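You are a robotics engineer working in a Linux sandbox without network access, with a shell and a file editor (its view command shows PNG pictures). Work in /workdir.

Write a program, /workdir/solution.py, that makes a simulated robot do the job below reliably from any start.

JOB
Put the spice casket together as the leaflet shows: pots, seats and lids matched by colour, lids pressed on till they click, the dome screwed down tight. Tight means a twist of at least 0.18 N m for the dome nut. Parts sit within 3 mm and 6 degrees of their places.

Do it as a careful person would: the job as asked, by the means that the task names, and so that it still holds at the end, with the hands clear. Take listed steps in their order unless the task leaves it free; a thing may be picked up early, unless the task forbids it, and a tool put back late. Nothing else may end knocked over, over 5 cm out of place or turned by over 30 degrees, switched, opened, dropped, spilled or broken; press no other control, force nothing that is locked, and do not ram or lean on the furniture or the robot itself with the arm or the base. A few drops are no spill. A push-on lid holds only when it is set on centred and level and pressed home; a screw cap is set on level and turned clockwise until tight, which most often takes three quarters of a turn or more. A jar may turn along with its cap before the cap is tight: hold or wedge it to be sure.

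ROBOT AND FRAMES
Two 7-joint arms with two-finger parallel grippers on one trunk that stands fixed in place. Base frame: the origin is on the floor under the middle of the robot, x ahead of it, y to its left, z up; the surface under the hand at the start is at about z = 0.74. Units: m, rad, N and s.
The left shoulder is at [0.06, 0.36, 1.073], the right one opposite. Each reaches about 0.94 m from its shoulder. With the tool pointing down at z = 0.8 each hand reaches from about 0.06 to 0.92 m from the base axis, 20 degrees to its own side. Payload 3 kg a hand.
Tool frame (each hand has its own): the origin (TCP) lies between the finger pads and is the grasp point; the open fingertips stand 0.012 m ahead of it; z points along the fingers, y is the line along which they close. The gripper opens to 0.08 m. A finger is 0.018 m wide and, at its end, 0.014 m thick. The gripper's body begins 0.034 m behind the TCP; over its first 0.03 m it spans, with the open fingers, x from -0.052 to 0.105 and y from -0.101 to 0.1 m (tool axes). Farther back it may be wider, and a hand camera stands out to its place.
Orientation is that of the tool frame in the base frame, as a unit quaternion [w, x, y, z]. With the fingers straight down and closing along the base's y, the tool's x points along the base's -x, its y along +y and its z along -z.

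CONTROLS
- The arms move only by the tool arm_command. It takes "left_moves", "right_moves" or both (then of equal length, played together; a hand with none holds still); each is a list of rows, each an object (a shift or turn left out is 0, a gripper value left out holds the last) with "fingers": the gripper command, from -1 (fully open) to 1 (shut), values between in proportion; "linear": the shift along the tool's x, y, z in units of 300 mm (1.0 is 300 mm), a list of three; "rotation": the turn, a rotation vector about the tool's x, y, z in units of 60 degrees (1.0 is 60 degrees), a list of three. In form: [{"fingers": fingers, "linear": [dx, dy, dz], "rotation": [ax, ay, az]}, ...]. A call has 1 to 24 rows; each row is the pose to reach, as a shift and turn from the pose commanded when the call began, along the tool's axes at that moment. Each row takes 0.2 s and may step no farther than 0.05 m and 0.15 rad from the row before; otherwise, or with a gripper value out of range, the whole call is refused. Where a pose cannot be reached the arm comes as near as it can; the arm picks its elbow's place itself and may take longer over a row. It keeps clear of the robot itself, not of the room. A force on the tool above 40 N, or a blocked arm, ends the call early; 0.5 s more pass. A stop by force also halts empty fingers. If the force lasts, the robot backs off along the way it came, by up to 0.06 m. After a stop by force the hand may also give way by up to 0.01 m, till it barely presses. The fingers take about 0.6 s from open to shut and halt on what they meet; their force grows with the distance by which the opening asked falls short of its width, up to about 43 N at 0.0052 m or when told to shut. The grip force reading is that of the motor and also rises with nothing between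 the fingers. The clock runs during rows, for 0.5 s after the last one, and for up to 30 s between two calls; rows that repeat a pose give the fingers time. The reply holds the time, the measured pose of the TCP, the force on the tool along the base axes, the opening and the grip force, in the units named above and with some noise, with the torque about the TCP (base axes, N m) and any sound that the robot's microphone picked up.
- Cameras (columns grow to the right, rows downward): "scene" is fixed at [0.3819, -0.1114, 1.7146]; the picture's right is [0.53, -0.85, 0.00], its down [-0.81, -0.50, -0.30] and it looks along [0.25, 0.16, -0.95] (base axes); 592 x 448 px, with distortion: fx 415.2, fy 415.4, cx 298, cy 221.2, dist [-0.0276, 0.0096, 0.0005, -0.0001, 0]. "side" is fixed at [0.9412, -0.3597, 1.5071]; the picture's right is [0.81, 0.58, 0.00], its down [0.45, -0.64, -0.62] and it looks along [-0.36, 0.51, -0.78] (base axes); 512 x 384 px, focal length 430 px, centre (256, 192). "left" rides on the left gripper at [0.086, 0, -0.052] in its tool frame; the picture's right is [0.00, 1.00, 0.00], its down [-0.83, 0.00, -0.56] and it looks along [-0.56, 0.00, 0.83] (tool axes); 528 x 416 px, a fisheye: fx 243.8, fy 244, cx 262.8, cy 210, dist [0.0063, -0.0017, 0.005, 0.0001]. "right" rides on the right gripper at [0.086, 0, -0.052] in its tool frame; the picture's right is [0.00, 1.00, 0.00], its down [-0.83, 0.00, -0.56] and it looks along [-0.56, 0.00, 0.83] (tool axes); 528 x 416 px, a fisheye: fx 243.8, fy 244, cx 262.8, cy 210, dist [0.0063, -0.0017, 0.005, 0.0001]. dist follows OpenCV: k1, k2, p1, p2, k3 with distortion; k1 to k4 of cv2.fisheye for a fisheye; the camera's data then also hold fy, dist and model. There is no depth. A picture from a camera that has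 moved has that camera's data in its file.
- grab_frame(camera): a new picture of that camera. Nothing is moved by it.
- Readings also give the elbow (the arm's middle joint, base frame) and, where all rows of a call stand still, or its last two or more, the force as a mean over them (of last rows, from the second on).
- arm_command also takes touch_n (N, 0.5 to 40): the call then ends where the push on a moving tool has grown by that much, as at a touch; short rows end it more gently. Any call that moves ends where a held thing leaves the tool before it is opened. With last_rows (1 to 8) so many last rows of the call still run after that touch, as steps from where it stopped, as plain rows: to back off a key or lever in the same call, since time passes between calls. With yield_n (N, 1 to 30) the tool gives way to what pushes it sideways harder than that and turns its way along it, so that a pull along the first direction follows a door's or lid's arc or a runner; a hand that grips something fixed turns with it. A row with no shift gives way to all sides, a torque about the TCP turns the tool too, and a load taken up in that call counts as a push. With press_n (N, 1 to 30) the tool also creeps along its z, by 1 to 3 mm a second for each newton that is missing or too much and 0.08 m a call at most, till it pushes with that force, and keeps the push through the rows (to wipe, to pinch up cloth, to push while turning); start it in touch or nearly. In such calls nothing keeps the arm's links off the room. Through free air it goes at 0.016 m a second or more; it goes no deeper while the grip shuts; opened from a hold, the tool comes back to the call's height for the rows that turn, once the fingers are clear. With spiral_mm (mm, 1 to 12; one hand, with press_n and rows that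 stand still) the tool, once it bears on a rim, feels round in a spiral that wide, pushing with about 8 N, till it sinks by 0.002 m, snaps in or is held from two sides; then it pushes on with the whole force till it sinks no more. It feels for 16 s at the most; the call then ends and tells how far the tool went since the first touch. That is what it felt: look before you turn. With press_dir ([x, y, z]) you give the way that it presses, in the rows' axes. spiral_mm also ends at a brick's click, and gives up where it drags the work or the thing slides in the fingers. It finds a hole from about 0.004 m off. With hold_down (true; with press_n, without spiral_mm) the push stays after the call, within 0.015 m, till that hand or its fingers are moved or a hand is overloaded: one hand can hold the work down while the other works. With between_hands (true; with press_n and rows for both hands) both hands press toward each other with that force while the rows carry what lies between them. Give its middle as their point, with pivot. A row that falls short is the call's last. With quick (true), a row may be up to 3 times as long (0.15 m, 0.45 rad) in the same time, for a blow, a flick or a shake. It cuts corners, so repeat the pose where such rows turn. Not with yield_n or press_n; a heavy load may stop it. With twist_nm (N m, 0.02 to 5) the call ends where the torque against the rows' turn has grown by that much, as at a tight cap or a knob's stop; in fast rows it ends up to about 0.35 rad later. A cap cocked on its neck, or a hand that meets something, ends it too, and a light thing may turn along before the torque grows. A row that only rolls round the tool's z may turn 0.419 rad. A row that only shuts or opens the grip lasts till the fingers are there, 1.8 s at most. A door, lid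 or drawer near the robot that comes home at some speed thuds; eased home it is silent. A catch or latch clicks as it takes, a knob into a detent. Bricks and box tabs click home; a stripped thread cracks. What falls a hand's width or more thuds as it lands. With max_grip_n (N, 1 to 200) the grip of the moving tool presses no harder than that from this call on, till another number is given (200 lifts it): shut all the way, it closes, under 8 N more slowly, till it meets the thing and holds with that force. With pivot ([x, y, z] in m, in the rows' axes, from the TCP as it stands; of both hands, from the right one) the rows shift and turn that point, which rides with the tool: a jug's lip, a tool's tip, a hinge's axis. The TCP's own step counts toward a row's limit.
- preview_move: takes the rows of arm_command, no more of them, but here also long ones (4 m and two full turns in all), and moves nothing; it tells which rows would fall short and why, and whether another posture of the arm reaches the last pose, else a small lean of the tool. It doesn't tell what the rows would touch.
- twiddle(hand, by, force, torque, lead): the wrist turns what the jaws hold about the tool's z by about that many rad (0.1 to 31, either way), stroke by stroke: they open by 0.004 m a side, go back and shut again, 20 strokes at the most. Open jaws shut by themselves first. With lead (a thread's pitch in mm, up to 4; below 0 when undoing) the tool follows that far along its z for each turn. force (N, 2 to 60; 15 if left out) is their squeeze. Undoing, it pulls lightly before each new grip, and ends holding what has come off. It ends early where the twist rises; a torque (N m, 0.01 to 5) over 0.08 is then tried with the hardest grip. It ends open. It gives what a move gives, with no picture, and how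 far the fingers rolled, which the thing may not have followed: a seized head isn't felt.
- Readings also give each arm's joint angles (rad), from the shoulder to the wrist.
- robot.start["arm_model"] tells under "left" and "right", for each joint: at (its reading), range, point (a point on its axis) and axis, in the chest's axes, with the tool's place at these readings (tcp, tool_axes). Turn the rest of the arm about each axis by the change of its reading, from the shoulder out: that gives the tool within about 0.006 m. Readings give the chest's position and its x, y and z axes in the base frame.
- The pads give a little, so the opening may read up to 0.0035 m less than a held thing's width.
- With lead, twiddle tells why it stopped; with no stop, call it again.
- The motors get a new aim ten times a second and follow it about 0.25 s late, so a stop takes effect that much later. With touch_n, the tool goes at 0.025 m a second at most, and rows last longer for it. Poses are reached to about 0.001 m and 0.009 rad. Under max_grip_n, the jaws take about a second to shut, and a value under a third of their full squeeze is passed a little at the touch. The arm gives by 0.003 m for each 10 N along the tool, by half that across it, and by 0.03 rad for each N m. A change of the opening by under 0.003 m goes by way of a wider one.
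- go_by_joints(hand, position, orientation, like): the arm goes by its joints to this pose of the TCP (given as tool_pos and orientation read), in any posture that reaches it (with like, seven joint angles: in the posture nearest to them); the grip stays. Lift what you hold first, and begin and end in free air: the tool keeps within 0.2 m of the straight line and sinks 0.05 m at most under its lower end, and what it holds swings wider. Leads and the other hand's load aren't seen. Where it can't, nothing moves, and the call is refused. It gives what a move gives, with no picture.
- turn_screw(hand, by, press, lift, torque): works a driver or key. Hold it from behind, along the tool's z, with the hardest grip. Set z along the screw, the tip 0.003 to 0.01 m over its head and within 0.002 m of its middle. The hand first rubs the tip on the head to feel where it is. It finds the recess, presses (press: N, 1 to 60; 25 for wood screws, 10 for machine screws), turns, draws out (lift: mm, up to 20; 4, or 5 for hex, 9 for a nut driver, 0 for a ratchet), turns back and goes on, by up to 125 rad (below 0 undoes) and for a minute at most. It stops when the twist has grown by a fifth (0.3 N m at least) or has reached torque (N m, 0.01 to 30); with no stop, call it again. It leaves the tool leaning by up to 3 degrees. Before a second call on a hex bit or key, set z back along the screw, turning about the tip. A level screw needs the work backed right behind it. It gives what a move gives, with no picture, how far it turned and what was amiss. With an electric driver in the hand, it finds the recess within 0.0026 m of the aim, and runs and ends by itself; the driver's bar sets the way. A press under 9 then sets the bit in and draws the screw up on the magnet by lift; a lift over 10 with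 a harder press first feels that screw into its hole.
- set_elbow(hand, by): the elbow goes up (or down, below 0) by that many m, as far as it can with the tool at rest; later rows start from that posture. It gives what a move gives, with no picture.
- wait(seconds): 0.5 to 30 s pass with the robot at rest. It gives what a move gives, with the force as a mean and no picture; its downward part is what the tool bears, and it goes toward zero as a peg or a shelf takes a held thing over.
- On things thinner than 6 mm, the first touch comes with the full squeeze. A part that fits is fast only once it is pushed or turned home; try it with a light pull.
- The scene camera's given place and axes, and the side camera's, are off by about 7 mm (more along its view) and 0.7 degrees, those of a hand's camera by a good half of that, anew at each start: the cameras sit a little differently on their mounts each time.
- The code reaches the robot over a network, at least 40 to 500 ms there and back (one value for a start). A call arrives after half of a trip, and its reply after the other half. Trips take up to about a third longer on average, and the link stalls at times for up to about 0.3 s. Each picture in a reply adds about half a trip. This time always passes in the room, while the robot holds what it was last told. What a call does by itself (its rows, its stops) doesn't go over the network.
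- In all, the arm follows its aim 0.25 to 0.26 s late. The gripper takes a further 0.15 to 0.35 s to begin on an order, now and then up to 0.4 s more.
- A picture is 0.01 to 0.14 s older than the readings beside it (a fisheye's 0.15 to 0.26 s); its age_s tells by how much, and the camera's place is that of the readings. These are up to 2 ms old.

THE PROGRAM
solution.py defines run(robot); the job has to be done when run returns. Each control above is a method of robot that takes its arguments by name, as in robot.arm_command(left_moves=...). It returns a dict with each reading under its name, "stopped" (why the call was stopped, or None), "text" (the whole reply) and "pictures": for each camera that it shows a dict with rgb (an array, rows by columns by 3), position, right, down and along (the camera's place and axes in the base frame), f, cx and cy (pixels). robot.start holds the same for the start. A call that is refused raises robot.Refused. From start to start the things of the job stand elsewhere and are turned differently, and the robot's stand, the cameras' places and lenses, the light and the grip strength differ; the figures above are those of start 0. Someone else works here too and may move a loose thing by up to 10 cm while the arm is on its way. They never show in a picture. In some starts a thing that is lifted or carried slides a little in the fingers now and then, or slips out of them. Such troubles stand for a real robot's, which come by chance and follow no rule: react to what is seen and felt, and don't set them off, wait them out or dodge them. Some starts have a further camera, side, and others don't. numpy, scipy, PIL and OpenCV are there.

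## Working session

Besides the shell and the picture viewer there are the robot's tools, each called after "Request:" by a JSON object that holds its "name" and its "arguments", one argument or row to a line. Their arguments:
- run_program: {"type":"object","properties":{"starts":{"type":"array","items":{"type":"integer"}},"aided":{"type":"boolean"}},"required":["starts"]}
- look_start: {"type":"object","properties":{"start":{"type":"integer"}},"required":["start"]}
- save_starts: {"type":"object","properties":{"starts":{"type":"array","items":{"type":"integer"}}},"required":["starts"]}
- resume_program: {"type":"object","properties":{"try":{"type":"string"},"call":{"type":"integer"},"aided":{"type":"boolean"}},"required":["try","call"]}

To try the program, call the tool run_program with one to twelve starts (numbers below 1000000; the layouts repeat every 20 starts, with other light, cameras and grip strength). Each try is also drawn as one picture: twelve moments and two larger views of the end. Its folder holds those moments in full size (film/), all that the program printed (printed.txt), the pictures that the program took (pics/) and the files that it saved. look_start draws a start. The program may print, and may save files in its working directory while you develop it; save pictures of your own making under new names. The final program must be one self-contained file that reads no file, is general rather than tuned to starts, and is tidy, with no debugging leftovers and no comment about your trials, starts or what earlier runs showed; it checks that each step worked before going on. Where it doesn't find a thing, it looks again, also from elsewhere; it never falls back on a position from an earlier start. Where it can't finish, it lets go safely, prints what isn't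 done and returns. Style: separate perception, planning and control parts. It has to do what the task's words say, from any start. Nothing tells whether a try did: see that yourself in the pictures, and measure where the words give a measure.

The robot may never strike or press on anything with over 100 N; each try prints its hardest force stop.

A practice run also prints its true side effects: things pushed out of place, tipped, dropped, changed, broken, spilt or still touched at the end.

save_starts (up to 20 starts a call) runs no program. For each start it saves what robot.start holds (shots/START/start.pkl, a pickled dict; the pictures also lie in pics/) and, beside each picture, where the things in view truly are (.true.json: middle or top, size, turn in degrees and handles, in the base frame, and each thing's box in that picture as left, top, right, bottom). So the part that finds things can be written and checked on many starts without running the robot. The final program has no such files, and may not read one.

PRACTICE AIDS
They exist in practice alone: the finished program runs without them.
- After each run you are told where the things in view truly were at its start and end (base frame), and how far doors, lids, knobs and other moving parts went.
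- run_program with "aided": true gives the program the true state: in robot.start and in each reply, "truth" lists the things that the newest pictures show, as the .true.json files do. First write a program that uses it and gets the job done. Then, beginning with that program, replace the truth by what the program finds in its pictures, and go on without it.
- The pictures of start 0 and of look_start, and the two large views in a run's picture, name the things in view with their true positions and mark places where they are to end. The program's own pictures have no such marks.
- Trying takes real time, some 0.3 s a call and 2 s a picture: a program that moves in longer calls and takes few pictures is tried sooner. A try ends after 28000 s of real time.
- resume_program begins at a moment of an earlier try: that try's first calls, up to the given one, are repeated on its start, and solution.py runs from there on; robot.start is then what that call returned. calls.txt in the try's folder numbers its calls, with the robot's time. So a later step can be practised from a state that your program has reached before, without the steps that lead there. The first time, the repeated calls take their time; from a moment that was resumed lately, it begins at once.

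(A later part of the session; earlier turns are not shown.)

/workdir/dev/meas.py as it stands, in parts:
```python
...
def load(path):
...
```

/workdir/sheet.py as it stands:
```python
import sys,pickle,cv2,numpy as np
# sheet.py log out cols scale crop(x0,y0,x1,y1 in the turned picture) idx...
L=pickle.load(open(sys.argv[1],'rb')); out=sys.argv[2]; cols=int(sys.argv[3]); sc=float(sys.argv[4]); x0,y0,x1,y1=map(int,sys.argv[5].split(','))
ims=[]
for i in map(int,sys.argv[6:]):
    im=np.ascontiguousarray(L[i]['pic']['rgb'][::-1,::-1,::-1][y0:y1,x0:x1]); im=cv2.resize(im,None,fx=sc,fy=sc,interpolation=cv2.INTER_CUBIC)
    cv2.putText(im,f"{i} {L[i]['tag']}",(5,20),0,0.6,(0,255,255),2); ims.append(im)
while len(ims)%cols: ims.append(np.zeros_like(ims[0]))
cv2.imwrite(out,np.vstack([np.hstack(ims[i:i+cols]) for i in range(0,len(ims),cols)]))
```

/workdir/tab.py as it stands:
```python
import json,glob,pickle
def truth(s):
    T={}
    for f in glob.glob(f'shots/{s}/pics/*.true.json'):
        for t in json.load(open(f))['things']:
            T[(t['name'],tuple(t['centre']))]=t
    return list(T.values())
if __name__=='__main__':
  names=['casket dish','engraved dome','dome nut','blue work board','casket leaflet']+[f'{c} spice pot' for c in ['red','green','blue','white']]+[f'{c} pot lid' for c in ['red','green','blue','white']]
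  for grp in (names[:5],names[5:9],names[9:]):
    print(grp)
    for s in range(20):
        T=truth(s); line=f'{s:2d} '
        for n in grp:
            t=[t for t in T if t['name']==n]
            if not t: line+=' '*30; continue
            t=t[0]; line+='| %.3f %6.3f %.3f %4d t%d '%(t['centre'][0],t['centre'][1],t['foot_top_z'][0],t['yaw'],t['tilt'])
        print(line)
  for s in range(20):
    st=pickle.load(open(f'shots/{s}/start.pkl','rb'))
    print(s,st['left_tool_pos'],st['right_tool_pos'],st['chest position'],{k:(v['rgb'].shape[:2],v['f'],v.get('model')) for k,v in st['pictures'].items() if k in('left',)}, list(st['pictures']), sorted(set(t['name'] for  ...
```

View /workdir/start0/pics/000_scene.png

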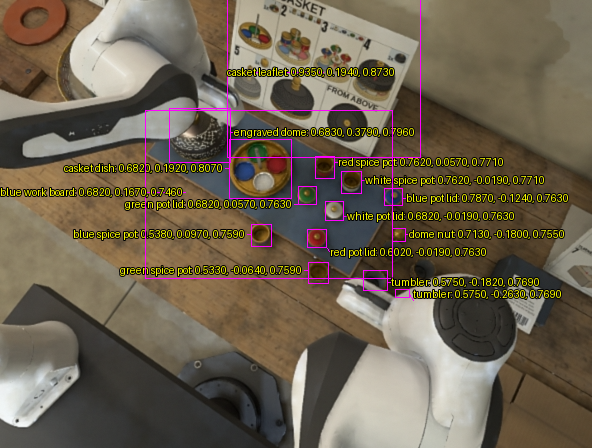

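View /workdir/v/m_scene_0.png

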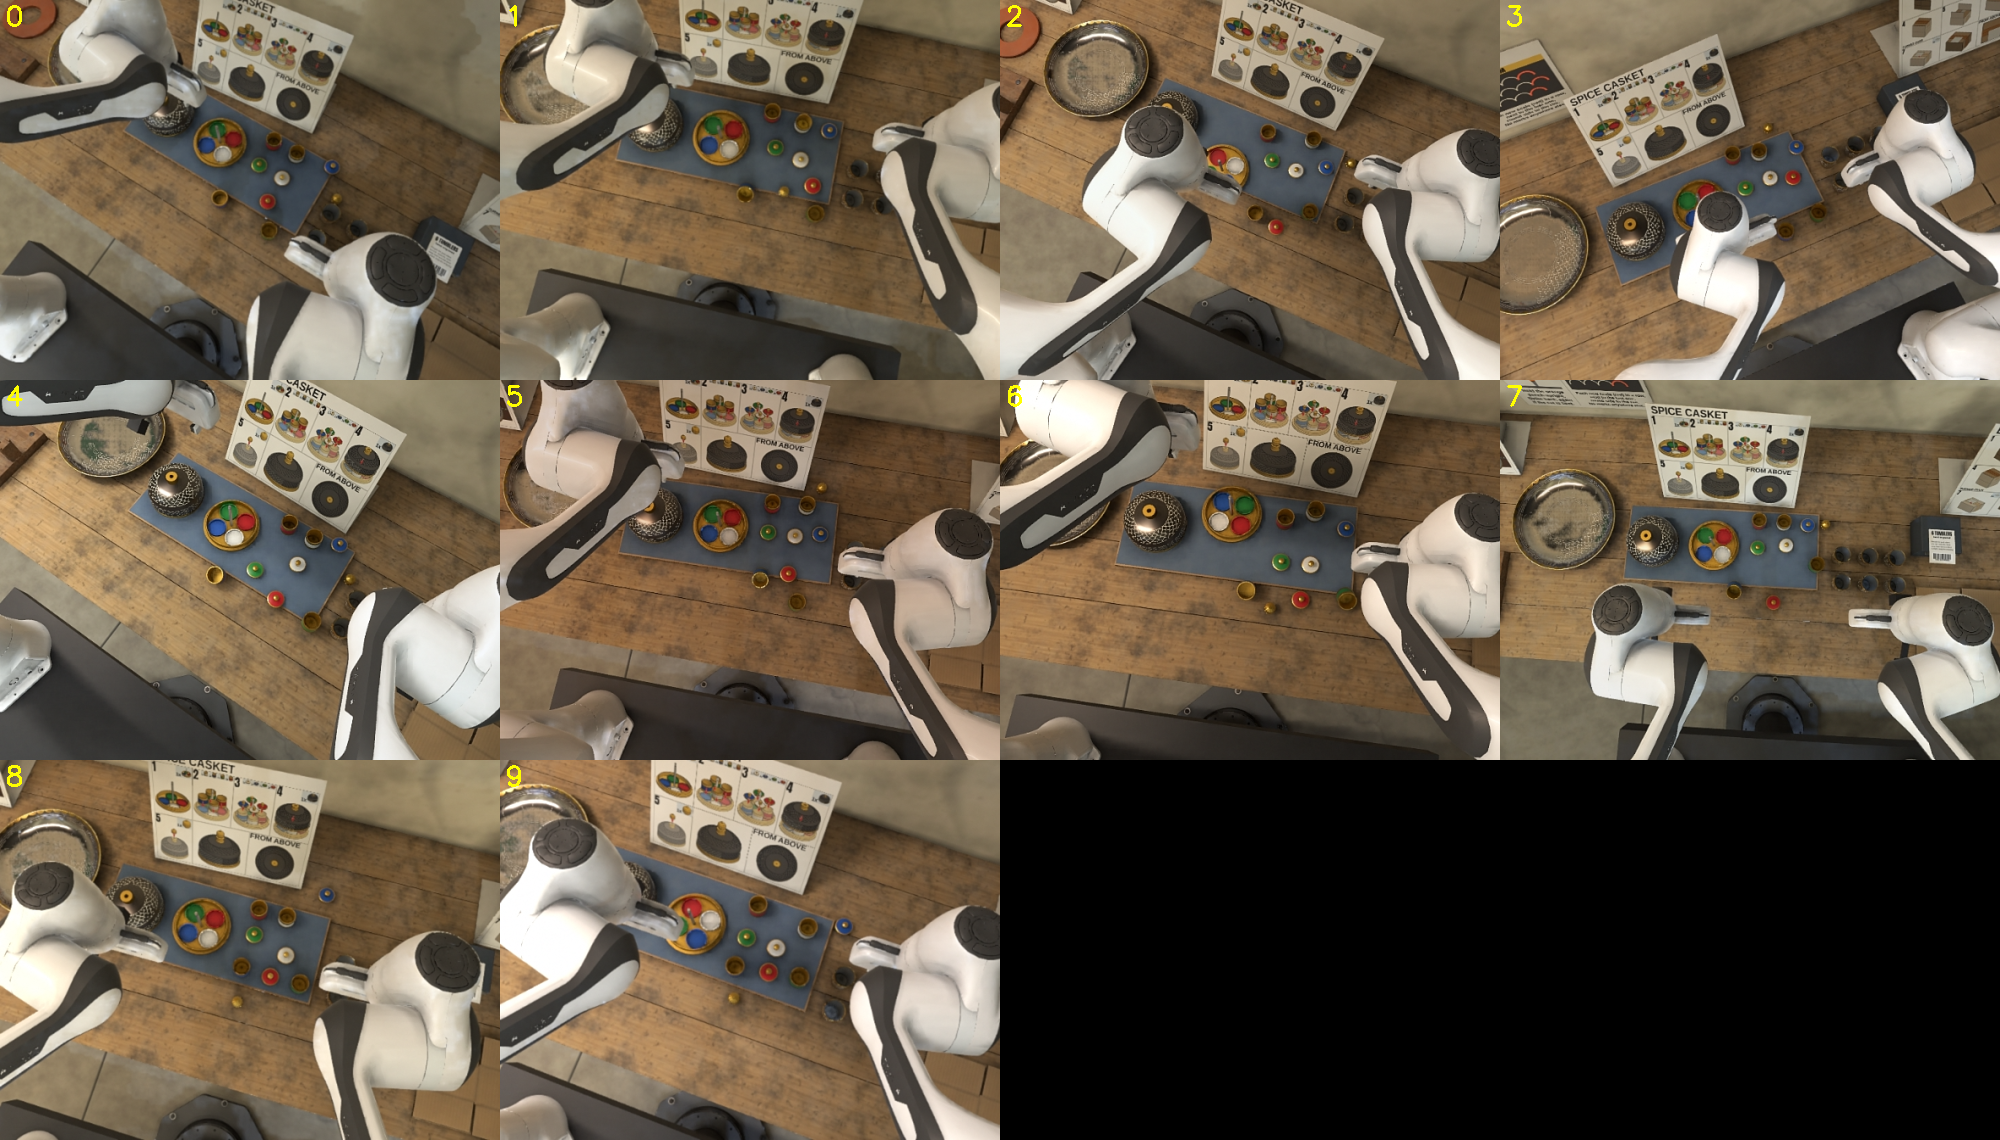

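View /workdir/v/m_scene_10.png

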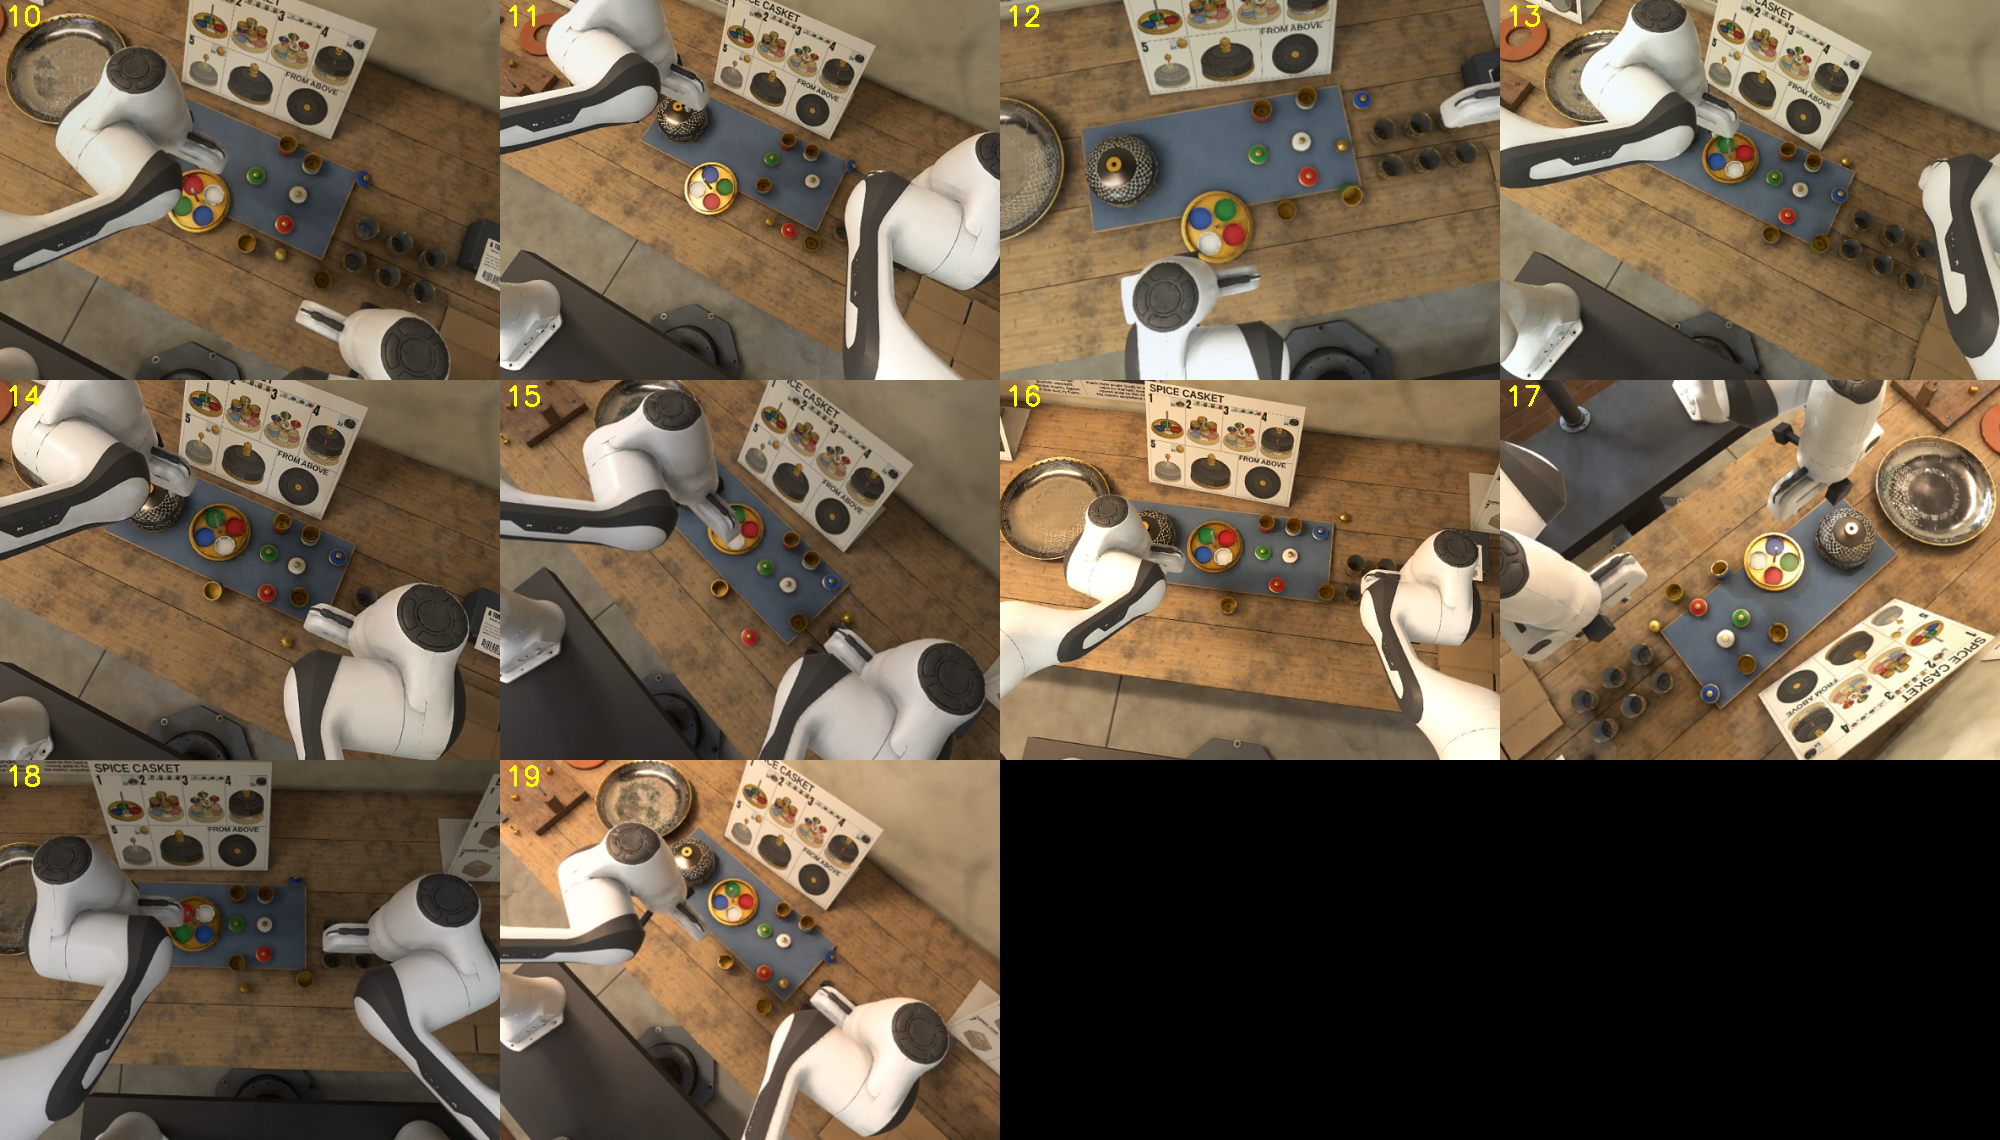

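```bash
cd /workdir; python tab.py; cat dev/meas.py dev/t5.py dev/t6.py
```

```text
['casket dish', 'engraved dome', 'dome nut', 'blue work board', 'casket leaflet']
 0 | 0.682  0.192 0.752  -90 t0 | 0.683  0.379 0.752  -90 t0 | 0.713 -0.180 0.740  -70 t0 | 0.682  0.167 0.740  -90 t0 | 0.935  0.194 0.740  -85 t0 
 1 | 0.618  0.094 0.752  -89 t0 | 0.616  0.281 0.752  -89 t0 | 0.509 -0.105 0.752  -18 t0                                                             
 2 | 0.586  0.242 0.752   -3 t0 | 0.670  0.442 0.752  -90 t0 | 0.756 -0.097 0.740  -71 t0                                                             
 3 | 0.620  0.055 0.752  -90 t0 | 0.620  0.242 0.752  -90 t0 | 0.769 -0.215 0.740   85 t0                                                             
 4 | 0.620  0.105 0.752  -90 t0 | 0.620  0.292 0.752  -90 t0 | 0.661 -0.242 0.740  -79 t0                                                             
 5 | 0.621  0.143 0.752  -89 t0 | 0.617  0.330 0.752  -89 t0 | 0.786 -0.124 0.740 -115 t0                                                             
 6 | 0.671  0.055 0.752  178 t0 | 0.620  0.242 0.752  -90 t0 | 0.443 -0.072 0.740  -29 t0                                                             
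 7 | 0.720  0.255 0.752  -90 t0 | 0.720  0.442 0.752  -90 t0 | 0.808 -0.089 0.740   -6 t0                                                             
 8 | 0.717  0.150 0.752  -91 t0 | 0.719  0.337 0.752  -91 t0 | 0.551  0.004 0.740 -160 t0                                                             
 9 | 0.617  0.197 0.752  -15 t0 | 0.629  0.386 0.752  -90 t0 | 0.480  0.043 0.740  173 t0                                                             
10 | 0.605  0.157 0.752    0 t0 | 0.720  0.342 0.752  -90 t0 | 0.573 -0.075 0.740  -38 t0 | 0.720  0.130 0.740  -90 t0                               
11 | 0.565  0.105 0.738  167 t6 | 0.720  0.292 0.752  -90 t0 | 0.564 -0.091 0.740   99 t0                                                             
12 | 0.561  0.260 0.739 -171 t6 | 0.720  0.442 0.752  -90 t0 | 0.693 -0.042 0.752   64 t0                                                             
13 | 0.620  0.155 0.752  -90 t0 | 0.620  0.342 0.752  -90 t0 | 0.754 -0.133 0.740  -95 t0                                                             
14 | 0.670  0.155 0.752  -90 t0 | 0.670  0.342 0.752  -90 t0 | 0.492 -0.107 0.740 -109 t0                                                             
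15 | 0.620  0.205 0.752  -90 t0 | 0.620  0.392 0.752  -90 t0 | 0.663 -0.179 0.740   74 t0                                                             
16 | 0.720  0.105 0.752  -90 t0 | 0.720  0.292 0.752  -90 t0 | 0.858 -0.245 0.740 -164 t0                                                             
17 | 0.546  0.163 0.752  -88 t0 | 0.620  0.342 0.752  -90 t0 | 0.483 -0.172 0.740  -60 t0 | 0.620  0.130 0.740  -90 t0                               
18 | 0.618  0.235 0.752   -1 t0 | 0.620  0.442 0.752  -90 t0 | 0.448  0.093 0.740 -178 t0                                                             
19 | 0.670  0.155 0.752  -90 t0 | 0.670  0.342 0.752  -90 t0 | 0.588 -0.131 0.752   53 t0                                                             
['red spice pot', 'green spice pot', 'blue spice pot', 'white spice pot']
 0 | 0.762  0.057 0.752  -90 t0 | 0.533 -0.064 0.740  -45 t0 | 0.538  0.097 0.740 -157 t0 | 0.762 -0.019 0.752  -90 t0 
 1 | 0.711 -0.029 0.752   73 t0 | 0.469 -0.197 0.740  146 t0 | 0.485 -0.005 0.737  159 t27 | 0.700 -0.117 0.752  -89 t0 
 2 | 0.737  0.162 0.752  140 t0 | 0.570 -0.034 0.752 -113 t0 | 0.508  0.105 0.740  139 t0 | 0.770  0.033 0.752 -147 t0 
 3 | 0.720 -0.083 0.752   13 t0 | 0.474 -0.236 0.740  104 t0 | 0.461 -0.131 0.740  -96 t0 | 0.700 -0.156 0.752  -90 t0 
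 4 | 0.700 -0.030 0.752  -90 t0 | 0.502 -0.212 0.752   15 t0 | 0.477  0.055 0.739  -96 t18 | 0.700 -0.106 0.752  -90 t0 
 5 | 0.704  0.010 0.752  -89 t0 | 0.444 -0.100 0.740  151 t0 | 0.493  0.007 0.736   31 t32 | 0.716 -0.087 0.752   76 t0 
 6 | 0.669 -0.082 0.752   88 t0 | 0.489 -0.251 0.735  -53 t32 | 0.478 -0.009 0.737  -29 t18 | 0.700 -0.156 0.752  -90 t0 
 7 | 0.800  0.120 0.752  -90 t0 | 0.675 -0.060 0.752   14 t0 | 0.586  0.184 0.739  174 t26 | 0.800  0.044 0.752  -90 t0 
 8 | 0.795  0.014 0.752  -91 t0 | 0.633 -0.136 0.752  -91 t0 | 0.635  0.016 0.752  -91 t0 | 0.794 -0.062 0.752  -91 t0 
 9 | 0.707  0.063 0.752  -90 t0 | 0.573 -0.085 0.752  -62 t0 | 0.547  0.064 0.752  -90 t0 | 0.694 -0.068 0.752   85 t0 
10 | 0.818  0.017 0.752 -138 t0 | 0.558 -0.185 0.740  -85 t0 | 0.560  0.007 0.740   20 t0 | 0.800 -0.056 0.752  -90 t0 
11 | 0.800 -0.030 0.752  -90 t0 | 0.561 -0.220 0.740  104 t0 | 0.640 -0.030 0.752  -90 t0 | 0.800 -0.106 0.752  -90 t0 
12 | 0.800  0.120 0.752  -90 t0 | 0.586 -0.036 0.736  116 t26 | 0.573  0.108 0.740  -25 t0 | 0.812  0.017 0.752  -91 t0 
13 | 0.700  0.020 0.752  -90 t0 | 0.507 -0.160 0.752   19 t0 | 0.474 -0.040 0.740  -58 t0 | 0.700 -0.056 0.752  -90 t0 
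14 | 0.750  0.020 0.752  -90 t0 | 0.594 -0.092 0.752  -27 t0 | 0.528  0.099 0.738 -108 t19 | 0.750 -0.056 0.752  -90 t0 
15 | 0.700  0.070 0.752  -90 t0 | 0.556 -0.099 0.752   26 t0 | 0.472  0.104 0.740  149 t0 | 0.700 -0.006 0.752  -90 t0 
16 | 0.800 -0.030 0.752  -90 t0 | 0.621 -0.210 0.752    0 t0 | 0.555  0.042 0.740  -45 t0 | 0.800 -0.106 0.752  -90 t0 
17 | 0.692  0.049 0.752 -156 t0 | 0.450 -0.083 0.740  101 t0 | 0.484  0.041 0.737   68 t23 | 0.700 -0.056 0.752  -90 t0 
18 | 0.700  0.120 0.752  -90 t0 | 0.477 -0.063 0.737 -118 t18 | 0.510  0.115 0.752  -85 t0 | 0.700  0.044 0.752  -90 t0 
19 | 0.750  0.020 0.752  -90 t0 | 0.498 -0.132 0.740  -20 t0 | 0.517  0.037 0.740 -142 t0 | 0.769 -0.060 0.752  164 t0 
['red pot lid', 'green pot lid', 'blue pot lid', 'white pot lid']
 0 | 0.602 -0.019 0.752  -90 t0 | 0.682  0.057 0.752  -90 t0 | 0.787 -0.124 0.752   96 t0 | 0.682 -0.019 0.752  -90 t0 
 1 | 0.541 -0.177 0.752   93 t0 | 0.622 -0.057 0.752  172 t0 | 0.701 -0.193 0.752  -89 t0 | 0.604 -0.132 0.752 -166 t0 
 2 | 0.497  0.035 0.740  178 t0 | 0.670  0.120 0.752  -90 t0 | 0.713 -0.033 0.752  -88 t0 | 0.670  0.044 0.752  -90 t0 
 3 | 0.596 -0.216 0.752   89 t0 | 0.620 -0.080 0.752  -90 t0 | 0.677 -0.264 0.752   -4 t0 | 0.620 -0.156 0.752  -90 t0 
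 4 | 0.508 -0.107 0.752   18 t0 | 0.546 -0.020 0.752 -109 t0 | 0.730 -0.172 0.752   30 t0 | 0.620 -0.106 0.752  -90 t0 
 5 | 0.517 -0.066 0.752 -179 t0 | 0.624  0.008 0.752  -89 t0 | 0.644 -0.137 0.752   58 t0 | 0.626 -0.068 0.752  -89 t0 
 6 | 0.475 -0.144 0.740  -99 t0 | 0.560 -0.085 0.752  178 t0 | 0.669 -0.240 0.752 -149 t0 | 0.563 -0.159 0.752  162 t0 
 7 | 0.556  0.063 0.740   43 t0 | 0.720  0.120 0.752  -90 t0 | 0.800 -0.032 0.752  -90 t0 | 0.732  0.032 0.752 -155 t0 
 8 | 0.634 -0.060 0.752  -91 t0 | 0.731  0.009 0.752  100 t0 | 0.895 -0.151 0.740   31 t0 | 0.699 -0.085 0.752 -173 t0 
 9 | 0.565 -0.014 0.752    3 t0 | 0.627  0.064 0.752  -90 t0 | 0.740 -0.153 0.740 -162 t0 | 0.627 -0.012 0.752  -90 t0 
10 | 0.640 -0.056 0.752  -90 t0 | 0.720  0.056 0.752  176 t0 | 0.827 -0.185 0.735  121 t24 | 0.720 -0.056 0.752  -90 t0 
11 | 0.568 -0.150 0.740  173 t0 | 0.734 -0.010 0.752  -17 t0 | 0.825 -0.229 0.735  -76 t34 | 0.727 -0.146 0.752  -78 t0 
12 | 0.640  0.044 0.752  -90 t0 | 0.708  0.144 0.752   47 t0 | 0.795 -0.114 0.740   94 t0 | 0.720  0.044 0.752  -90 t0 
13 | 0.540 -0.056 0.752  -90 t0 | 0.620  0.020 0.752  -90 t0 | 0.654 -0.155 0.752  -40 t0 | 0.620 -0.056 0.752  -90 t0 
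14 | 0.577 -0.018 0.752 -171 t0 | 0.670  0.020 0.752  -90 t0 | 0.733 -0.139 0.752  -13 t0 | 0.670 -0.056 0.752  -90 t0 
15 | 0.446 -0.038 0.740   82 t0 | 0.603  0.066 0.752 -150 t0 | 0.700 -0.082 0.752  -90 t0 | 0.612 -0.010 0.752   20 t0 
16 | 0.631 -0.079 0.752  -59 t0 | 0.720 -0.030 0.752  -90 t0 | 0.800 -0.182 0.752  -90 t0 | 0.720 -0.106 0.752  -90 t0 
17 | 0.516 -0.060 0.752    2 t0 | 0.605  0.005 0.752  -78 t0 | 0.696 -0.164 0.752 -107 t0 | 0.620 -0.056 0.752  -90 t0 
18 | 0.540  0.044 0.752  -90 t0 | 0.620  0.120 0.752  -90 t0 | 0.751 -0.040 0.733  -56 t32 | 0.620  0.044 0.752  -90 t0 
19 | 0.573 -0.067 0.752  -40 t0 | 0.670  0.020 0.752  -90 t0 | 0.746 -0.181 0.734  -20 t32 | 0.686 -0.044 0.752  164 t0 
0 [0.6366, 0.268, 1.0331] [0.4676, -0.2254, 1.0783] [-0.0, 0.0, 1.0731] {'left': ((416, 528), 243.8, 'fisheye')} ['scene', 'right', 'left', 'side'] ['tumbler']
1 [0.6489, 0.2334, 1.0088] [0.5966, -0.3258, 1.0331] [-0.0, 0.0, 1.0731] {'left': ((416, 528), 243.8, 'fisheye')} ['scene', 'right', 'left', 'side'] ['tumbler']
2 [0.4816, 0.2299, 1.0781] [0.6271, -0.1548, 1.0495] [0.0002, -0.0, 1.073] {'left': ((416, 528), 243.8, 'fisheye')} ['scene', 'right', 'left', 'side'] ['tumbler']
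3 [0.4079, 0.0465, 1.0658] [0.4345, -0.322, 1.0876] [0.0, -0.0002, 1.0729] {'left': ((416, 528), 243.8, 'fisheye')} ['scene', 'right', 'left', 'side'] ['tumbler']
4 [0.6287, 0.2238, 1.0938] [0.4973, -0.3719, 1.0505] [-0.0001, -0.0, 1.0731] {'left': ((416, 528), 243.8, 'fisheye')} ['scene', 'right', 'left', 'side'] ['tumbler']
5 [0.6008, 0.2772, 1.0794] [0.4852, -0.2342, 1.0442] [0.0001, 0.0, 1.073] {'left': ((416, 528), 243.8, 'fisheye')} ['scene', 'right', 'left', 'side'] ['tumbler']
6 [0.6338, 0.1861, 1.1002] [0.4968, -0.2967, 0.9962] [0.0002, -0.0001, 1.073] {'left': ((416, 528), 243.8, 'fisheye')} ['scene', 'right', 'left', 'side'] ['tumbler']
7 [0.504, 0.3121, 1.0181] [0.5175, -0.1791, 1.0138] [-0.0001, -0.0001, 1.073] {'left': ((416, 528), 243.8, 'fisheye')} ['scene', 'right', 'left', 'side'] ['tumbler']
8 [0.5642, 0.2238, 1.0365] [0.59, -0.246, 1.0628] [0.0, -0.0, 1.073] {'left': ((416, 528), 243.8, 'fisheye')} ['scene', 'right', 'left', 'side'] ['tumbler']
9 [0.5146, 0.238, 1.0393] [0.5871, -0.2402, 1.0054] [-0.0, -0.0001, 1.0729] {'left': ((416, 528), 243.8, 'fisheye')} ['scene', 'right', 'left', 'side'] ['tumbler']
10 [0.6243, 0.1717, 1.0351] [0.4637, -0.2346, 1.0332] [0.0001, 0.0001, 1.0729] {'left': ((416, 528), 243.8, 'fisheye')} ['scene', 'right', 'left', 'side'] ['tumbler']
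11 [0.6216, 0.1933, 1.0941] [0.6067, -0.3311, 1.0917] [0.0, -0.0001, 1.0729] {'left': ((416, 528), 243.8, 'fisheye')} ['scene', 'right', 'left', 'side'] ['tumbler']
12 [0.455, 0.2959, 0.9927] [0.6285, -0.2005, 1.0936] [0.0001, 0.0, 1.0728] {'left': ((416, 528), 243.8, 'fisheye')} ['scene', 'right', 'left', 'side'] ['tumbler']
13 [0.5446, 0.18, 1.0581] [0.604, -0.3474, 1.0704] [0.0001, -0.0001, 1.0731] {'left': ((416, 528), 243.8, 'fisheye')} ['scene', 'right', 'left', 'side'] ['shipping label', 'tumbler']
14 [0.6096, 0.2451, 1.0484] [0.4942, -0.2135, 1.0283] [-0.0, 0.0001, 1.0731] {'left': ((416, 528), 243.8, 'fisheye')} ['scene', 'right', 'left', 'side'] ['tumbler']
15 [0.5105, 0.1664, 1.0576] [0.5057, -0.2709, 1.0582] [0.0001, -0.0001, 1.073] {'left': ((416, 528), 243.8, 'fisheye')} ['scene', 'right', 'left', 'side'] ['tumbler']
16 [0.5617, 0.2254, 0.9912] [0.5456, -0.3456, 1.0418] [-0.0001, 0.0, 1.073] {'left': ((416, 528), 243.8, 'fisheye')} ['scene', 'right', 'left', 'side'] ['tumbler']
17 [0.5623, 0.2208, 1.0998] [0.4984, -0.1931, 1.0936] [-0.0, 0.0001, 1.0731] {'left': ((416, 528), 243.8, 'fisheye')} ['scene', 'right', 'left', 'side'] ['tumbler']
18 [0.5378, 0.2962, 1.0661] [0.499, -0.1502, 1.0681] [-0.0001, 0.0001, 1.073] {'left': ((416, 528), 243.8, 'fisheye')} ['scene', 'right', 'left', 'side'] ['tumbler']
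19 [0.4958, 0.1402, 1.0429] [0.5567, -0.2939, 1.0638] [-0.0, 0.0001, 1.0732] {'left': ((416, 528), 243.8, 'fisheye')} ['scene', 'right', 'left', 'side'] ['tumbler']
import sys; sys.path.insert(0,'dev')
from cam import *
from base import qmat,unit
def load(path):
    L=pickle.load(open(path,'rb')); V=[View(e['pic']) for e in L]; M={}
    for side in ('left','right'):
        C=[v for v,e in zip(V,L) if e['cam']==side and e['tag']=='cal']
        if C:
            M[side],X=calibrate(C,True)
            for v,e in zip(V,L):
                if e['cam']==side: v.set(M[side])
    return L,V
def rect(v,o,ex,ez,xr,zr,pp=10,grid=5):
    xs=np.arange(xr[0],xr[1],1/pp); zs=np.arange(zr[1],zr[0],-1/pp)
    X=o+xs[None,:,None]*ex/1000+zs[:,None,None]*ez/1000
    uv=v.project(X).astype(np.float32); im=cv2.remap(np.ascontiguousarray(v.rgb[...,::-1]),uv[...,0],uv[...,1],cv2.INTER_CUBIC)
    g=im.copy()
    for x in range(int(np.ceil(xr[0]/grid))*grid,xr[1],grid):
        u=int((x-xr[0])*pp); cv2.line(g,(u,0),(u,len(zs)),(255,255,255),1)
        if x%(2*grid)==0: cv2.putText(im,str(x),(u+1,12),0,0.4,(0,255,255),1)
    for z in range(int(np.ceil(zr[0]/grid))*grid,zr[1],grid):
        u=int((zr[1]-z)*pp); cv2.line(g,(0,u),(len(xs),u),(255,255,255),1); cv2.putText(im,str(z),(1,u-1),0,0.4,(0,255,255),1)
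    return cv2.addWeighted(im,0.8,g,0.2,0)
def side(v,o,axis,xr,zr,pp=10,grid=5):
    ex=unit(np.cross(o-v.p,axis)); return rect(v,o,ex,axis,xr,zr,pp,grid)
from meas import *
from scipy.ndimage import map_coordinates, gaussian_filter
from scipy.optimize import minimize
L,V=pickle.load(open('v/c8.pkl','rb'))
def grads(v):
    f=np.log(v.rgb.astype(np.float32)+12); f=cv2.GaussianBlur(f,(0,0),0.5)
    return cv2.Sobel(f,-1,1,0)/8,cv2.Sobel(f,-1,0,1)/8
def evidence(views,o,rs,zs,n=90):
    a=np.linspace(0,2*np.pi,n,endpoint=False); e=np.c_[np.cos(a),np.sin(a),0*a]; t=np.c_[-np.sin(a),np.cos(a),0*a]
    P=o+(rs[None,:,None,None]*e+zs[:,None,None,None]*np.array([0,0,1.]))/1000; S=0
    for v in views:
        gx,gy=grads(v); uv=v.project(P); d=v.project(P+t*1e-4)-uv; d/=np.linalg.norm(d,axis=-1,keepdims=True)
        m=uv.reshape(-1,n,2).astype(np.float32); d=d.reshape(-1,n,2)
        out=[]
        for k in range(0,len(m),20000):
            a_=cv2.remap(gx,m[k:k+20000,:,0],m[k:k+20000,:,1],cv2.INTER_LINEAR); b_=cv2.remap(gy,m[k:k+20000,:,0],m[k:k+20000,:,1],cv2.INTER_LINEAR); dd=d[k:k+20000]
            g=np.linalg.norm(a_*dd[...,1:2]-b_*dd[...,0:1],axis=-1)-np.linalg.norm(a_*dd[...,0:1]+b_*dd[...,1:2],axis=-1)
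            out.append(np.clip(g,0,0.3).mean(1))
        S=S+np.concatenate(out).reshape(len(zs),len(rs))
    return S/len(views)
def fitc(views,o,r,z):
    f=lambda x:-evidence(views,o+np.r_[x[:2],0]/1000,np.array([x[2]]),np.array([x[3]]))[0,0]
    s=minimize(f,[0,0,r,z],method='Nelder-Mead',options=dict(initial_simplex=np.array([0,0,r,z])+np.r_[np.zeros((1,4)),np.eye(4)*0.7],xatol=0.02))
    return np.round(s.x,2),round(-s.fun,3)
def show(S,rs,zs,k):
    im=cv2.applyColorMap(np.clip((S-S.min())/(S.max()-S.min())*255,0,255).astype(np.uint8)[::-1],cv2.COLORMAP_TURBO); im=cv2.resize(im,None,fx=k,fy=k,interpolation=cv2.INTER_CUBIC)
    for i,r in enumerate(rs):
        if abs(r/5-round(r/5))<1e-6: cv2.putText(im,'|%d'%r,(i*k+k//2-2,12),0,0.4,(255,255,255),1)
    for i,z in enumerate(zs[::-1]):
        if abs(z/5-round(z/5))<1e-6: cv2.putText(im,'-%d'%z,(0,i*k+k//2+4),0,0.4,(255,255,255),1)
    return im
if __name__=='__main__':
    d=np.array([0.717,0.152,0.752]); o=np.array([0.719,0.3385,0.752]); W=[V[i] for i in (7,8,9,10,11,12,14,15,19,20)]
    rs=np.arange(55,85,0.25); zs=np.arange(-4,28,0.25); a=show(evidence(W,d,rs,zs),rs,zs,5)
    s=d+np.array([-0.0285,0.028,0]); rs2=np.arange(10,40,0.25); b=show(evidence(W,s,rs2,zs),rs2,zs,5)
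    rs3=np.arange(2,80,0.5); zs3=np.arange(-4,95,0.5); c=show(evidence([V[i] for i in (8,9,10,11,14,15,16,17,19,20)],o,rs3,zs3),rs3,zs3,4); c=cv2.resize(c,None,fx=a.shape[0]/c.shape[0],fy=a.shape[0]/c.shape[0])
    cv2.imwrite('v/a.png',np.hstack([a,b,c]))
    for sx,sy in ((1,1),(1,-1),(-1,1),(-1,-1)): print(sx,sy,fitc(W,d+np.array([sx,sy,0])*0.0283,25.3,11))
    print(fitc([V[i] for i in (14,15,16,19,20)],o,15,89))
    for side,idx in (('left',range(0,11)),('right',range(21,32))):
        for c in ([0.795,0.014],[0.633,-0.136],[0.635,0.016],[0.794,-0.062]):
            print(side,c,fitc([V[i] for i in idx],np.r_[c,0.752],22,38))
from meas import *
from base import ori
import json
def ld(f):
    d=json.load(open(f+'.json')); d['rgb']=cv2.imread(f+'.png')[...,::-1]; return View(d)
v=ld('runs/003_start0/pics/026_right'); R=ori(); p=np.array([0.5509,0.1002,0.9989])
a=rect(v,p,R[:,0],-R[:,2],(-90,130),(-20,150),4,10)
L,V=pickle.load(open('v/c13.pkl','rb')); r=L[22]['read']; p=np.array(r['right_tool_pos']); R=qmat(r['right_orientation'])
b=rect(V[22],p-R[:,0]*0.052,R[:,1],-R[:,2],(-110,110),(-20,150),4,10)
c=rect(V[23],p-R[:,0]*0.0,R[:,1],-R[:,2],(-110,110),(-20,80),4,10)
n=np.array([0.754,-0.133,0.74]); Z=np.array([0,0,1.])
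d=np.hstack([side(V[37],n,Z,(-22,22),(-10,30),10),side(V[36],n,Z,(-22,22),(-10,30),10)])
cv2.imwrite('v/a.png',np.vstack([np.hstack([a,b]),np.hstack([c,d])]))
```

```bash
cd /workdir; python - <<'E'
import pickle
for f in ['runs/006_start13/log.pkl','runs/007_start13/log.pkl','runs/004_start8/log.pkl']:
    L=pickle.load(open(f,'rb')); print(f,[(i,e['cam'][0],e['tag']) for i,e in enumerate(L)])
from tab import truth
import collections
S=collections.defaultdict(set)
for s in range(20):
    for t in truth(s):
        if t['tilt']==0: S[t['name']].add(tuple(t['size']))
for k,v in S.items(): print(k,v)
E
python sheet.py runs/006_start13/log.pkl v/a.png 4 1 0,0,528,416 0 1 2 3 4 5 6 7 8 9 10 11
```

```text
runs/006_start13/log.pkl [(0, 'l', 'cal'), (1, 'l', 'cal'), (2, 'l', 'cal'), (3, 'l', 'cal'), (4, 'l', 'cal'), (5, 'l', 'cal'), (6, 'l', 'cal'), (7, 'l', 'cal'), (8, 'l', 'above blue spice pot'), (9, 'l', 'near blue spice pot'), (10, 'l', 'held blue spice pot'), (11, 'l', 'over seat'), (12, 'l', 'close seat'), (13, 'l', 'seated'), (14, 'l', 'above green spice pot'), (15, 'l', 'near green spice pot'), (16, 'l', 'held green spice pot'), (17, 'l', 'over seat'), (18, 'l', 'close seat'), (19, 'l', 'seated'), (20, 'l', 'above red spice pot'), (21, 'l', 'near red spice pot'), (22, 'l', 'held red spice pot'), (23, 'l', 'over seat'), (24, 'l', 'close seat'), (25, 'l', 'seated'), (26, 'l', 'above white spice pot'), (27, 'l', 'near white spice pot'), (28, 'l', 'held white spice pot'), (29, 'l', 'over seat'), (30, 'l', 'close seat'), (31, 'l', 'seated'), (32, 'l', 'above blue pot lid'), (33, 'l', 'near blue pot lid'), (34, 'l', 'held blue pot lid'), (35, 'l', 'over pot'), (36, 'l', 'close pot'), (37, 'l', 'pressed'), (38, 'l', 'lid on'), (39, 'l', 'above green pot lid'), (40, 'l', 'near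 green pot lid'), (41, 'l', 'held green pot lid'), (42, 'l', 'over pot'), (43, 'l', 'close pot'), (44, 'l', 'pressed'), (45, 'l', 'lid on'), (46, 'l', 'above red pot lid'), (47, 'l', 'near red pot lid'), (48, 'l', 'held red pot lid'), (49, 'l', 'over pot'), (50, 'l', 'close pot'), (51, 'l', 'pressed'), (52, 'l', 'lid on'), (53, 'l', 'above white pot lid'), (54, 'l', 'near white pot lid'), (55, 'l', 'held white pot lid'), (56, 'l', 'over pot'), (57, 'l', 'close pot'), (58, 'l', 'pressed'), (59, 'l', 'lid on')]
runs/007_start13/log.pkl [(0, 'l', ''), (1, 's', ''), (2, 'l', 'above dome'), (3, 'l', 'near dome'), (4, 'l', 'grip dome'), (5, 'l', 'held dome'), (6, 'l', 'over dish'), (7, 'l', 'close'), (8, 'l', 'dome on'), (9, 'l', 'dome on'), (10, 'l', 'dome on'), (11, 'l', 'dome on'), (12, 'l', 'dome on'), (13, 'r', 'cal'), (14, 'r', 'cal'), (15, 'r', 'cal'), (16, 'r', 'cal'), (17, 'r', 'cal'), (18, 'r', 'cal'), (19, 'r', 'cal'), (20, 'r', 'cal'), (21, 's', ''), (22, 'r', 'above dome nut'), (23, 'r', 'near dome nut'), (24, 'r', 'held dome nut'), (25, 'l', 'other nut'), (26, 'l', 'other nut'), (27, 'l', 'other nut'), (28, 'r', 'nut over'), (29, 'r', 'nut close'), (30, 'r', 'nut on')]
runs/004_start8/log.pkl [(0, 'l', 'cal'), (1, 'l', 'cal'), (2, 'l', 'cal'), (3, 'l', 'cal'), (4, 'l', 'cal'), (5, 'l', 'cal'), (6, 'l', 'cal'), (7, 'l', 'cal'), (8, 'l', 'cal'), (9, 'l', 'cal'), (10, 'l', 'cal'), (11, 'l', 'side'), (12, 'l', 'side'), (13, 'l', 'side'), (14, 'l', 'top'), (15, 'l', 'top'), (16, 'l', 'side'), (17, 'l', 'side'), (18, 'l', 'side'), (19, 'l', 'top'), (20, 'l', 'top'), (21, 'r', 'cal'), (22, 'r', 'cal'), (23, 'r', 'cal'), (24, 'r', 'cal'), (25, 'r', 'cal'), (26, 'r', 'cal'), (27, 'r', 'cal'), (28, 'r', 'cal'), (29, 'r', 'cal'), (30, 'r', 'cal'), (31, 'r', 'cal')]
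casket dish {(0.154, 0.154, 0.11)}
red spice pot {(0.044, 0.044, 0.038)}
green spice pot {(0.044, 0.044, 0.038)}
blue spice pot {(0.044, 0.044, 0.038)}
white spice pot {(0.044, 0.044, 0.038)}
engraved dome {(0.152, 0.152, 0.089)}
red pot lid {(0.044, 0.044, 0.023)}
green pot lid {(0.044, 0.044, 0.023)}
blue pot lid {(0.044, 0.044, 0.023)}
white pot lid {(0.044, 0.044, 0.023)}
dome nut {(0.028, 0.028, 0.03)}
blue work board {(0.6, 0.24, 0.012)}
tumbler {(0.049, 0.047, 0.058)}
casket leaflet {(0.42, 0.193, 0.265)}
shipping label {(0.076, 0.1, 0.0)}
```

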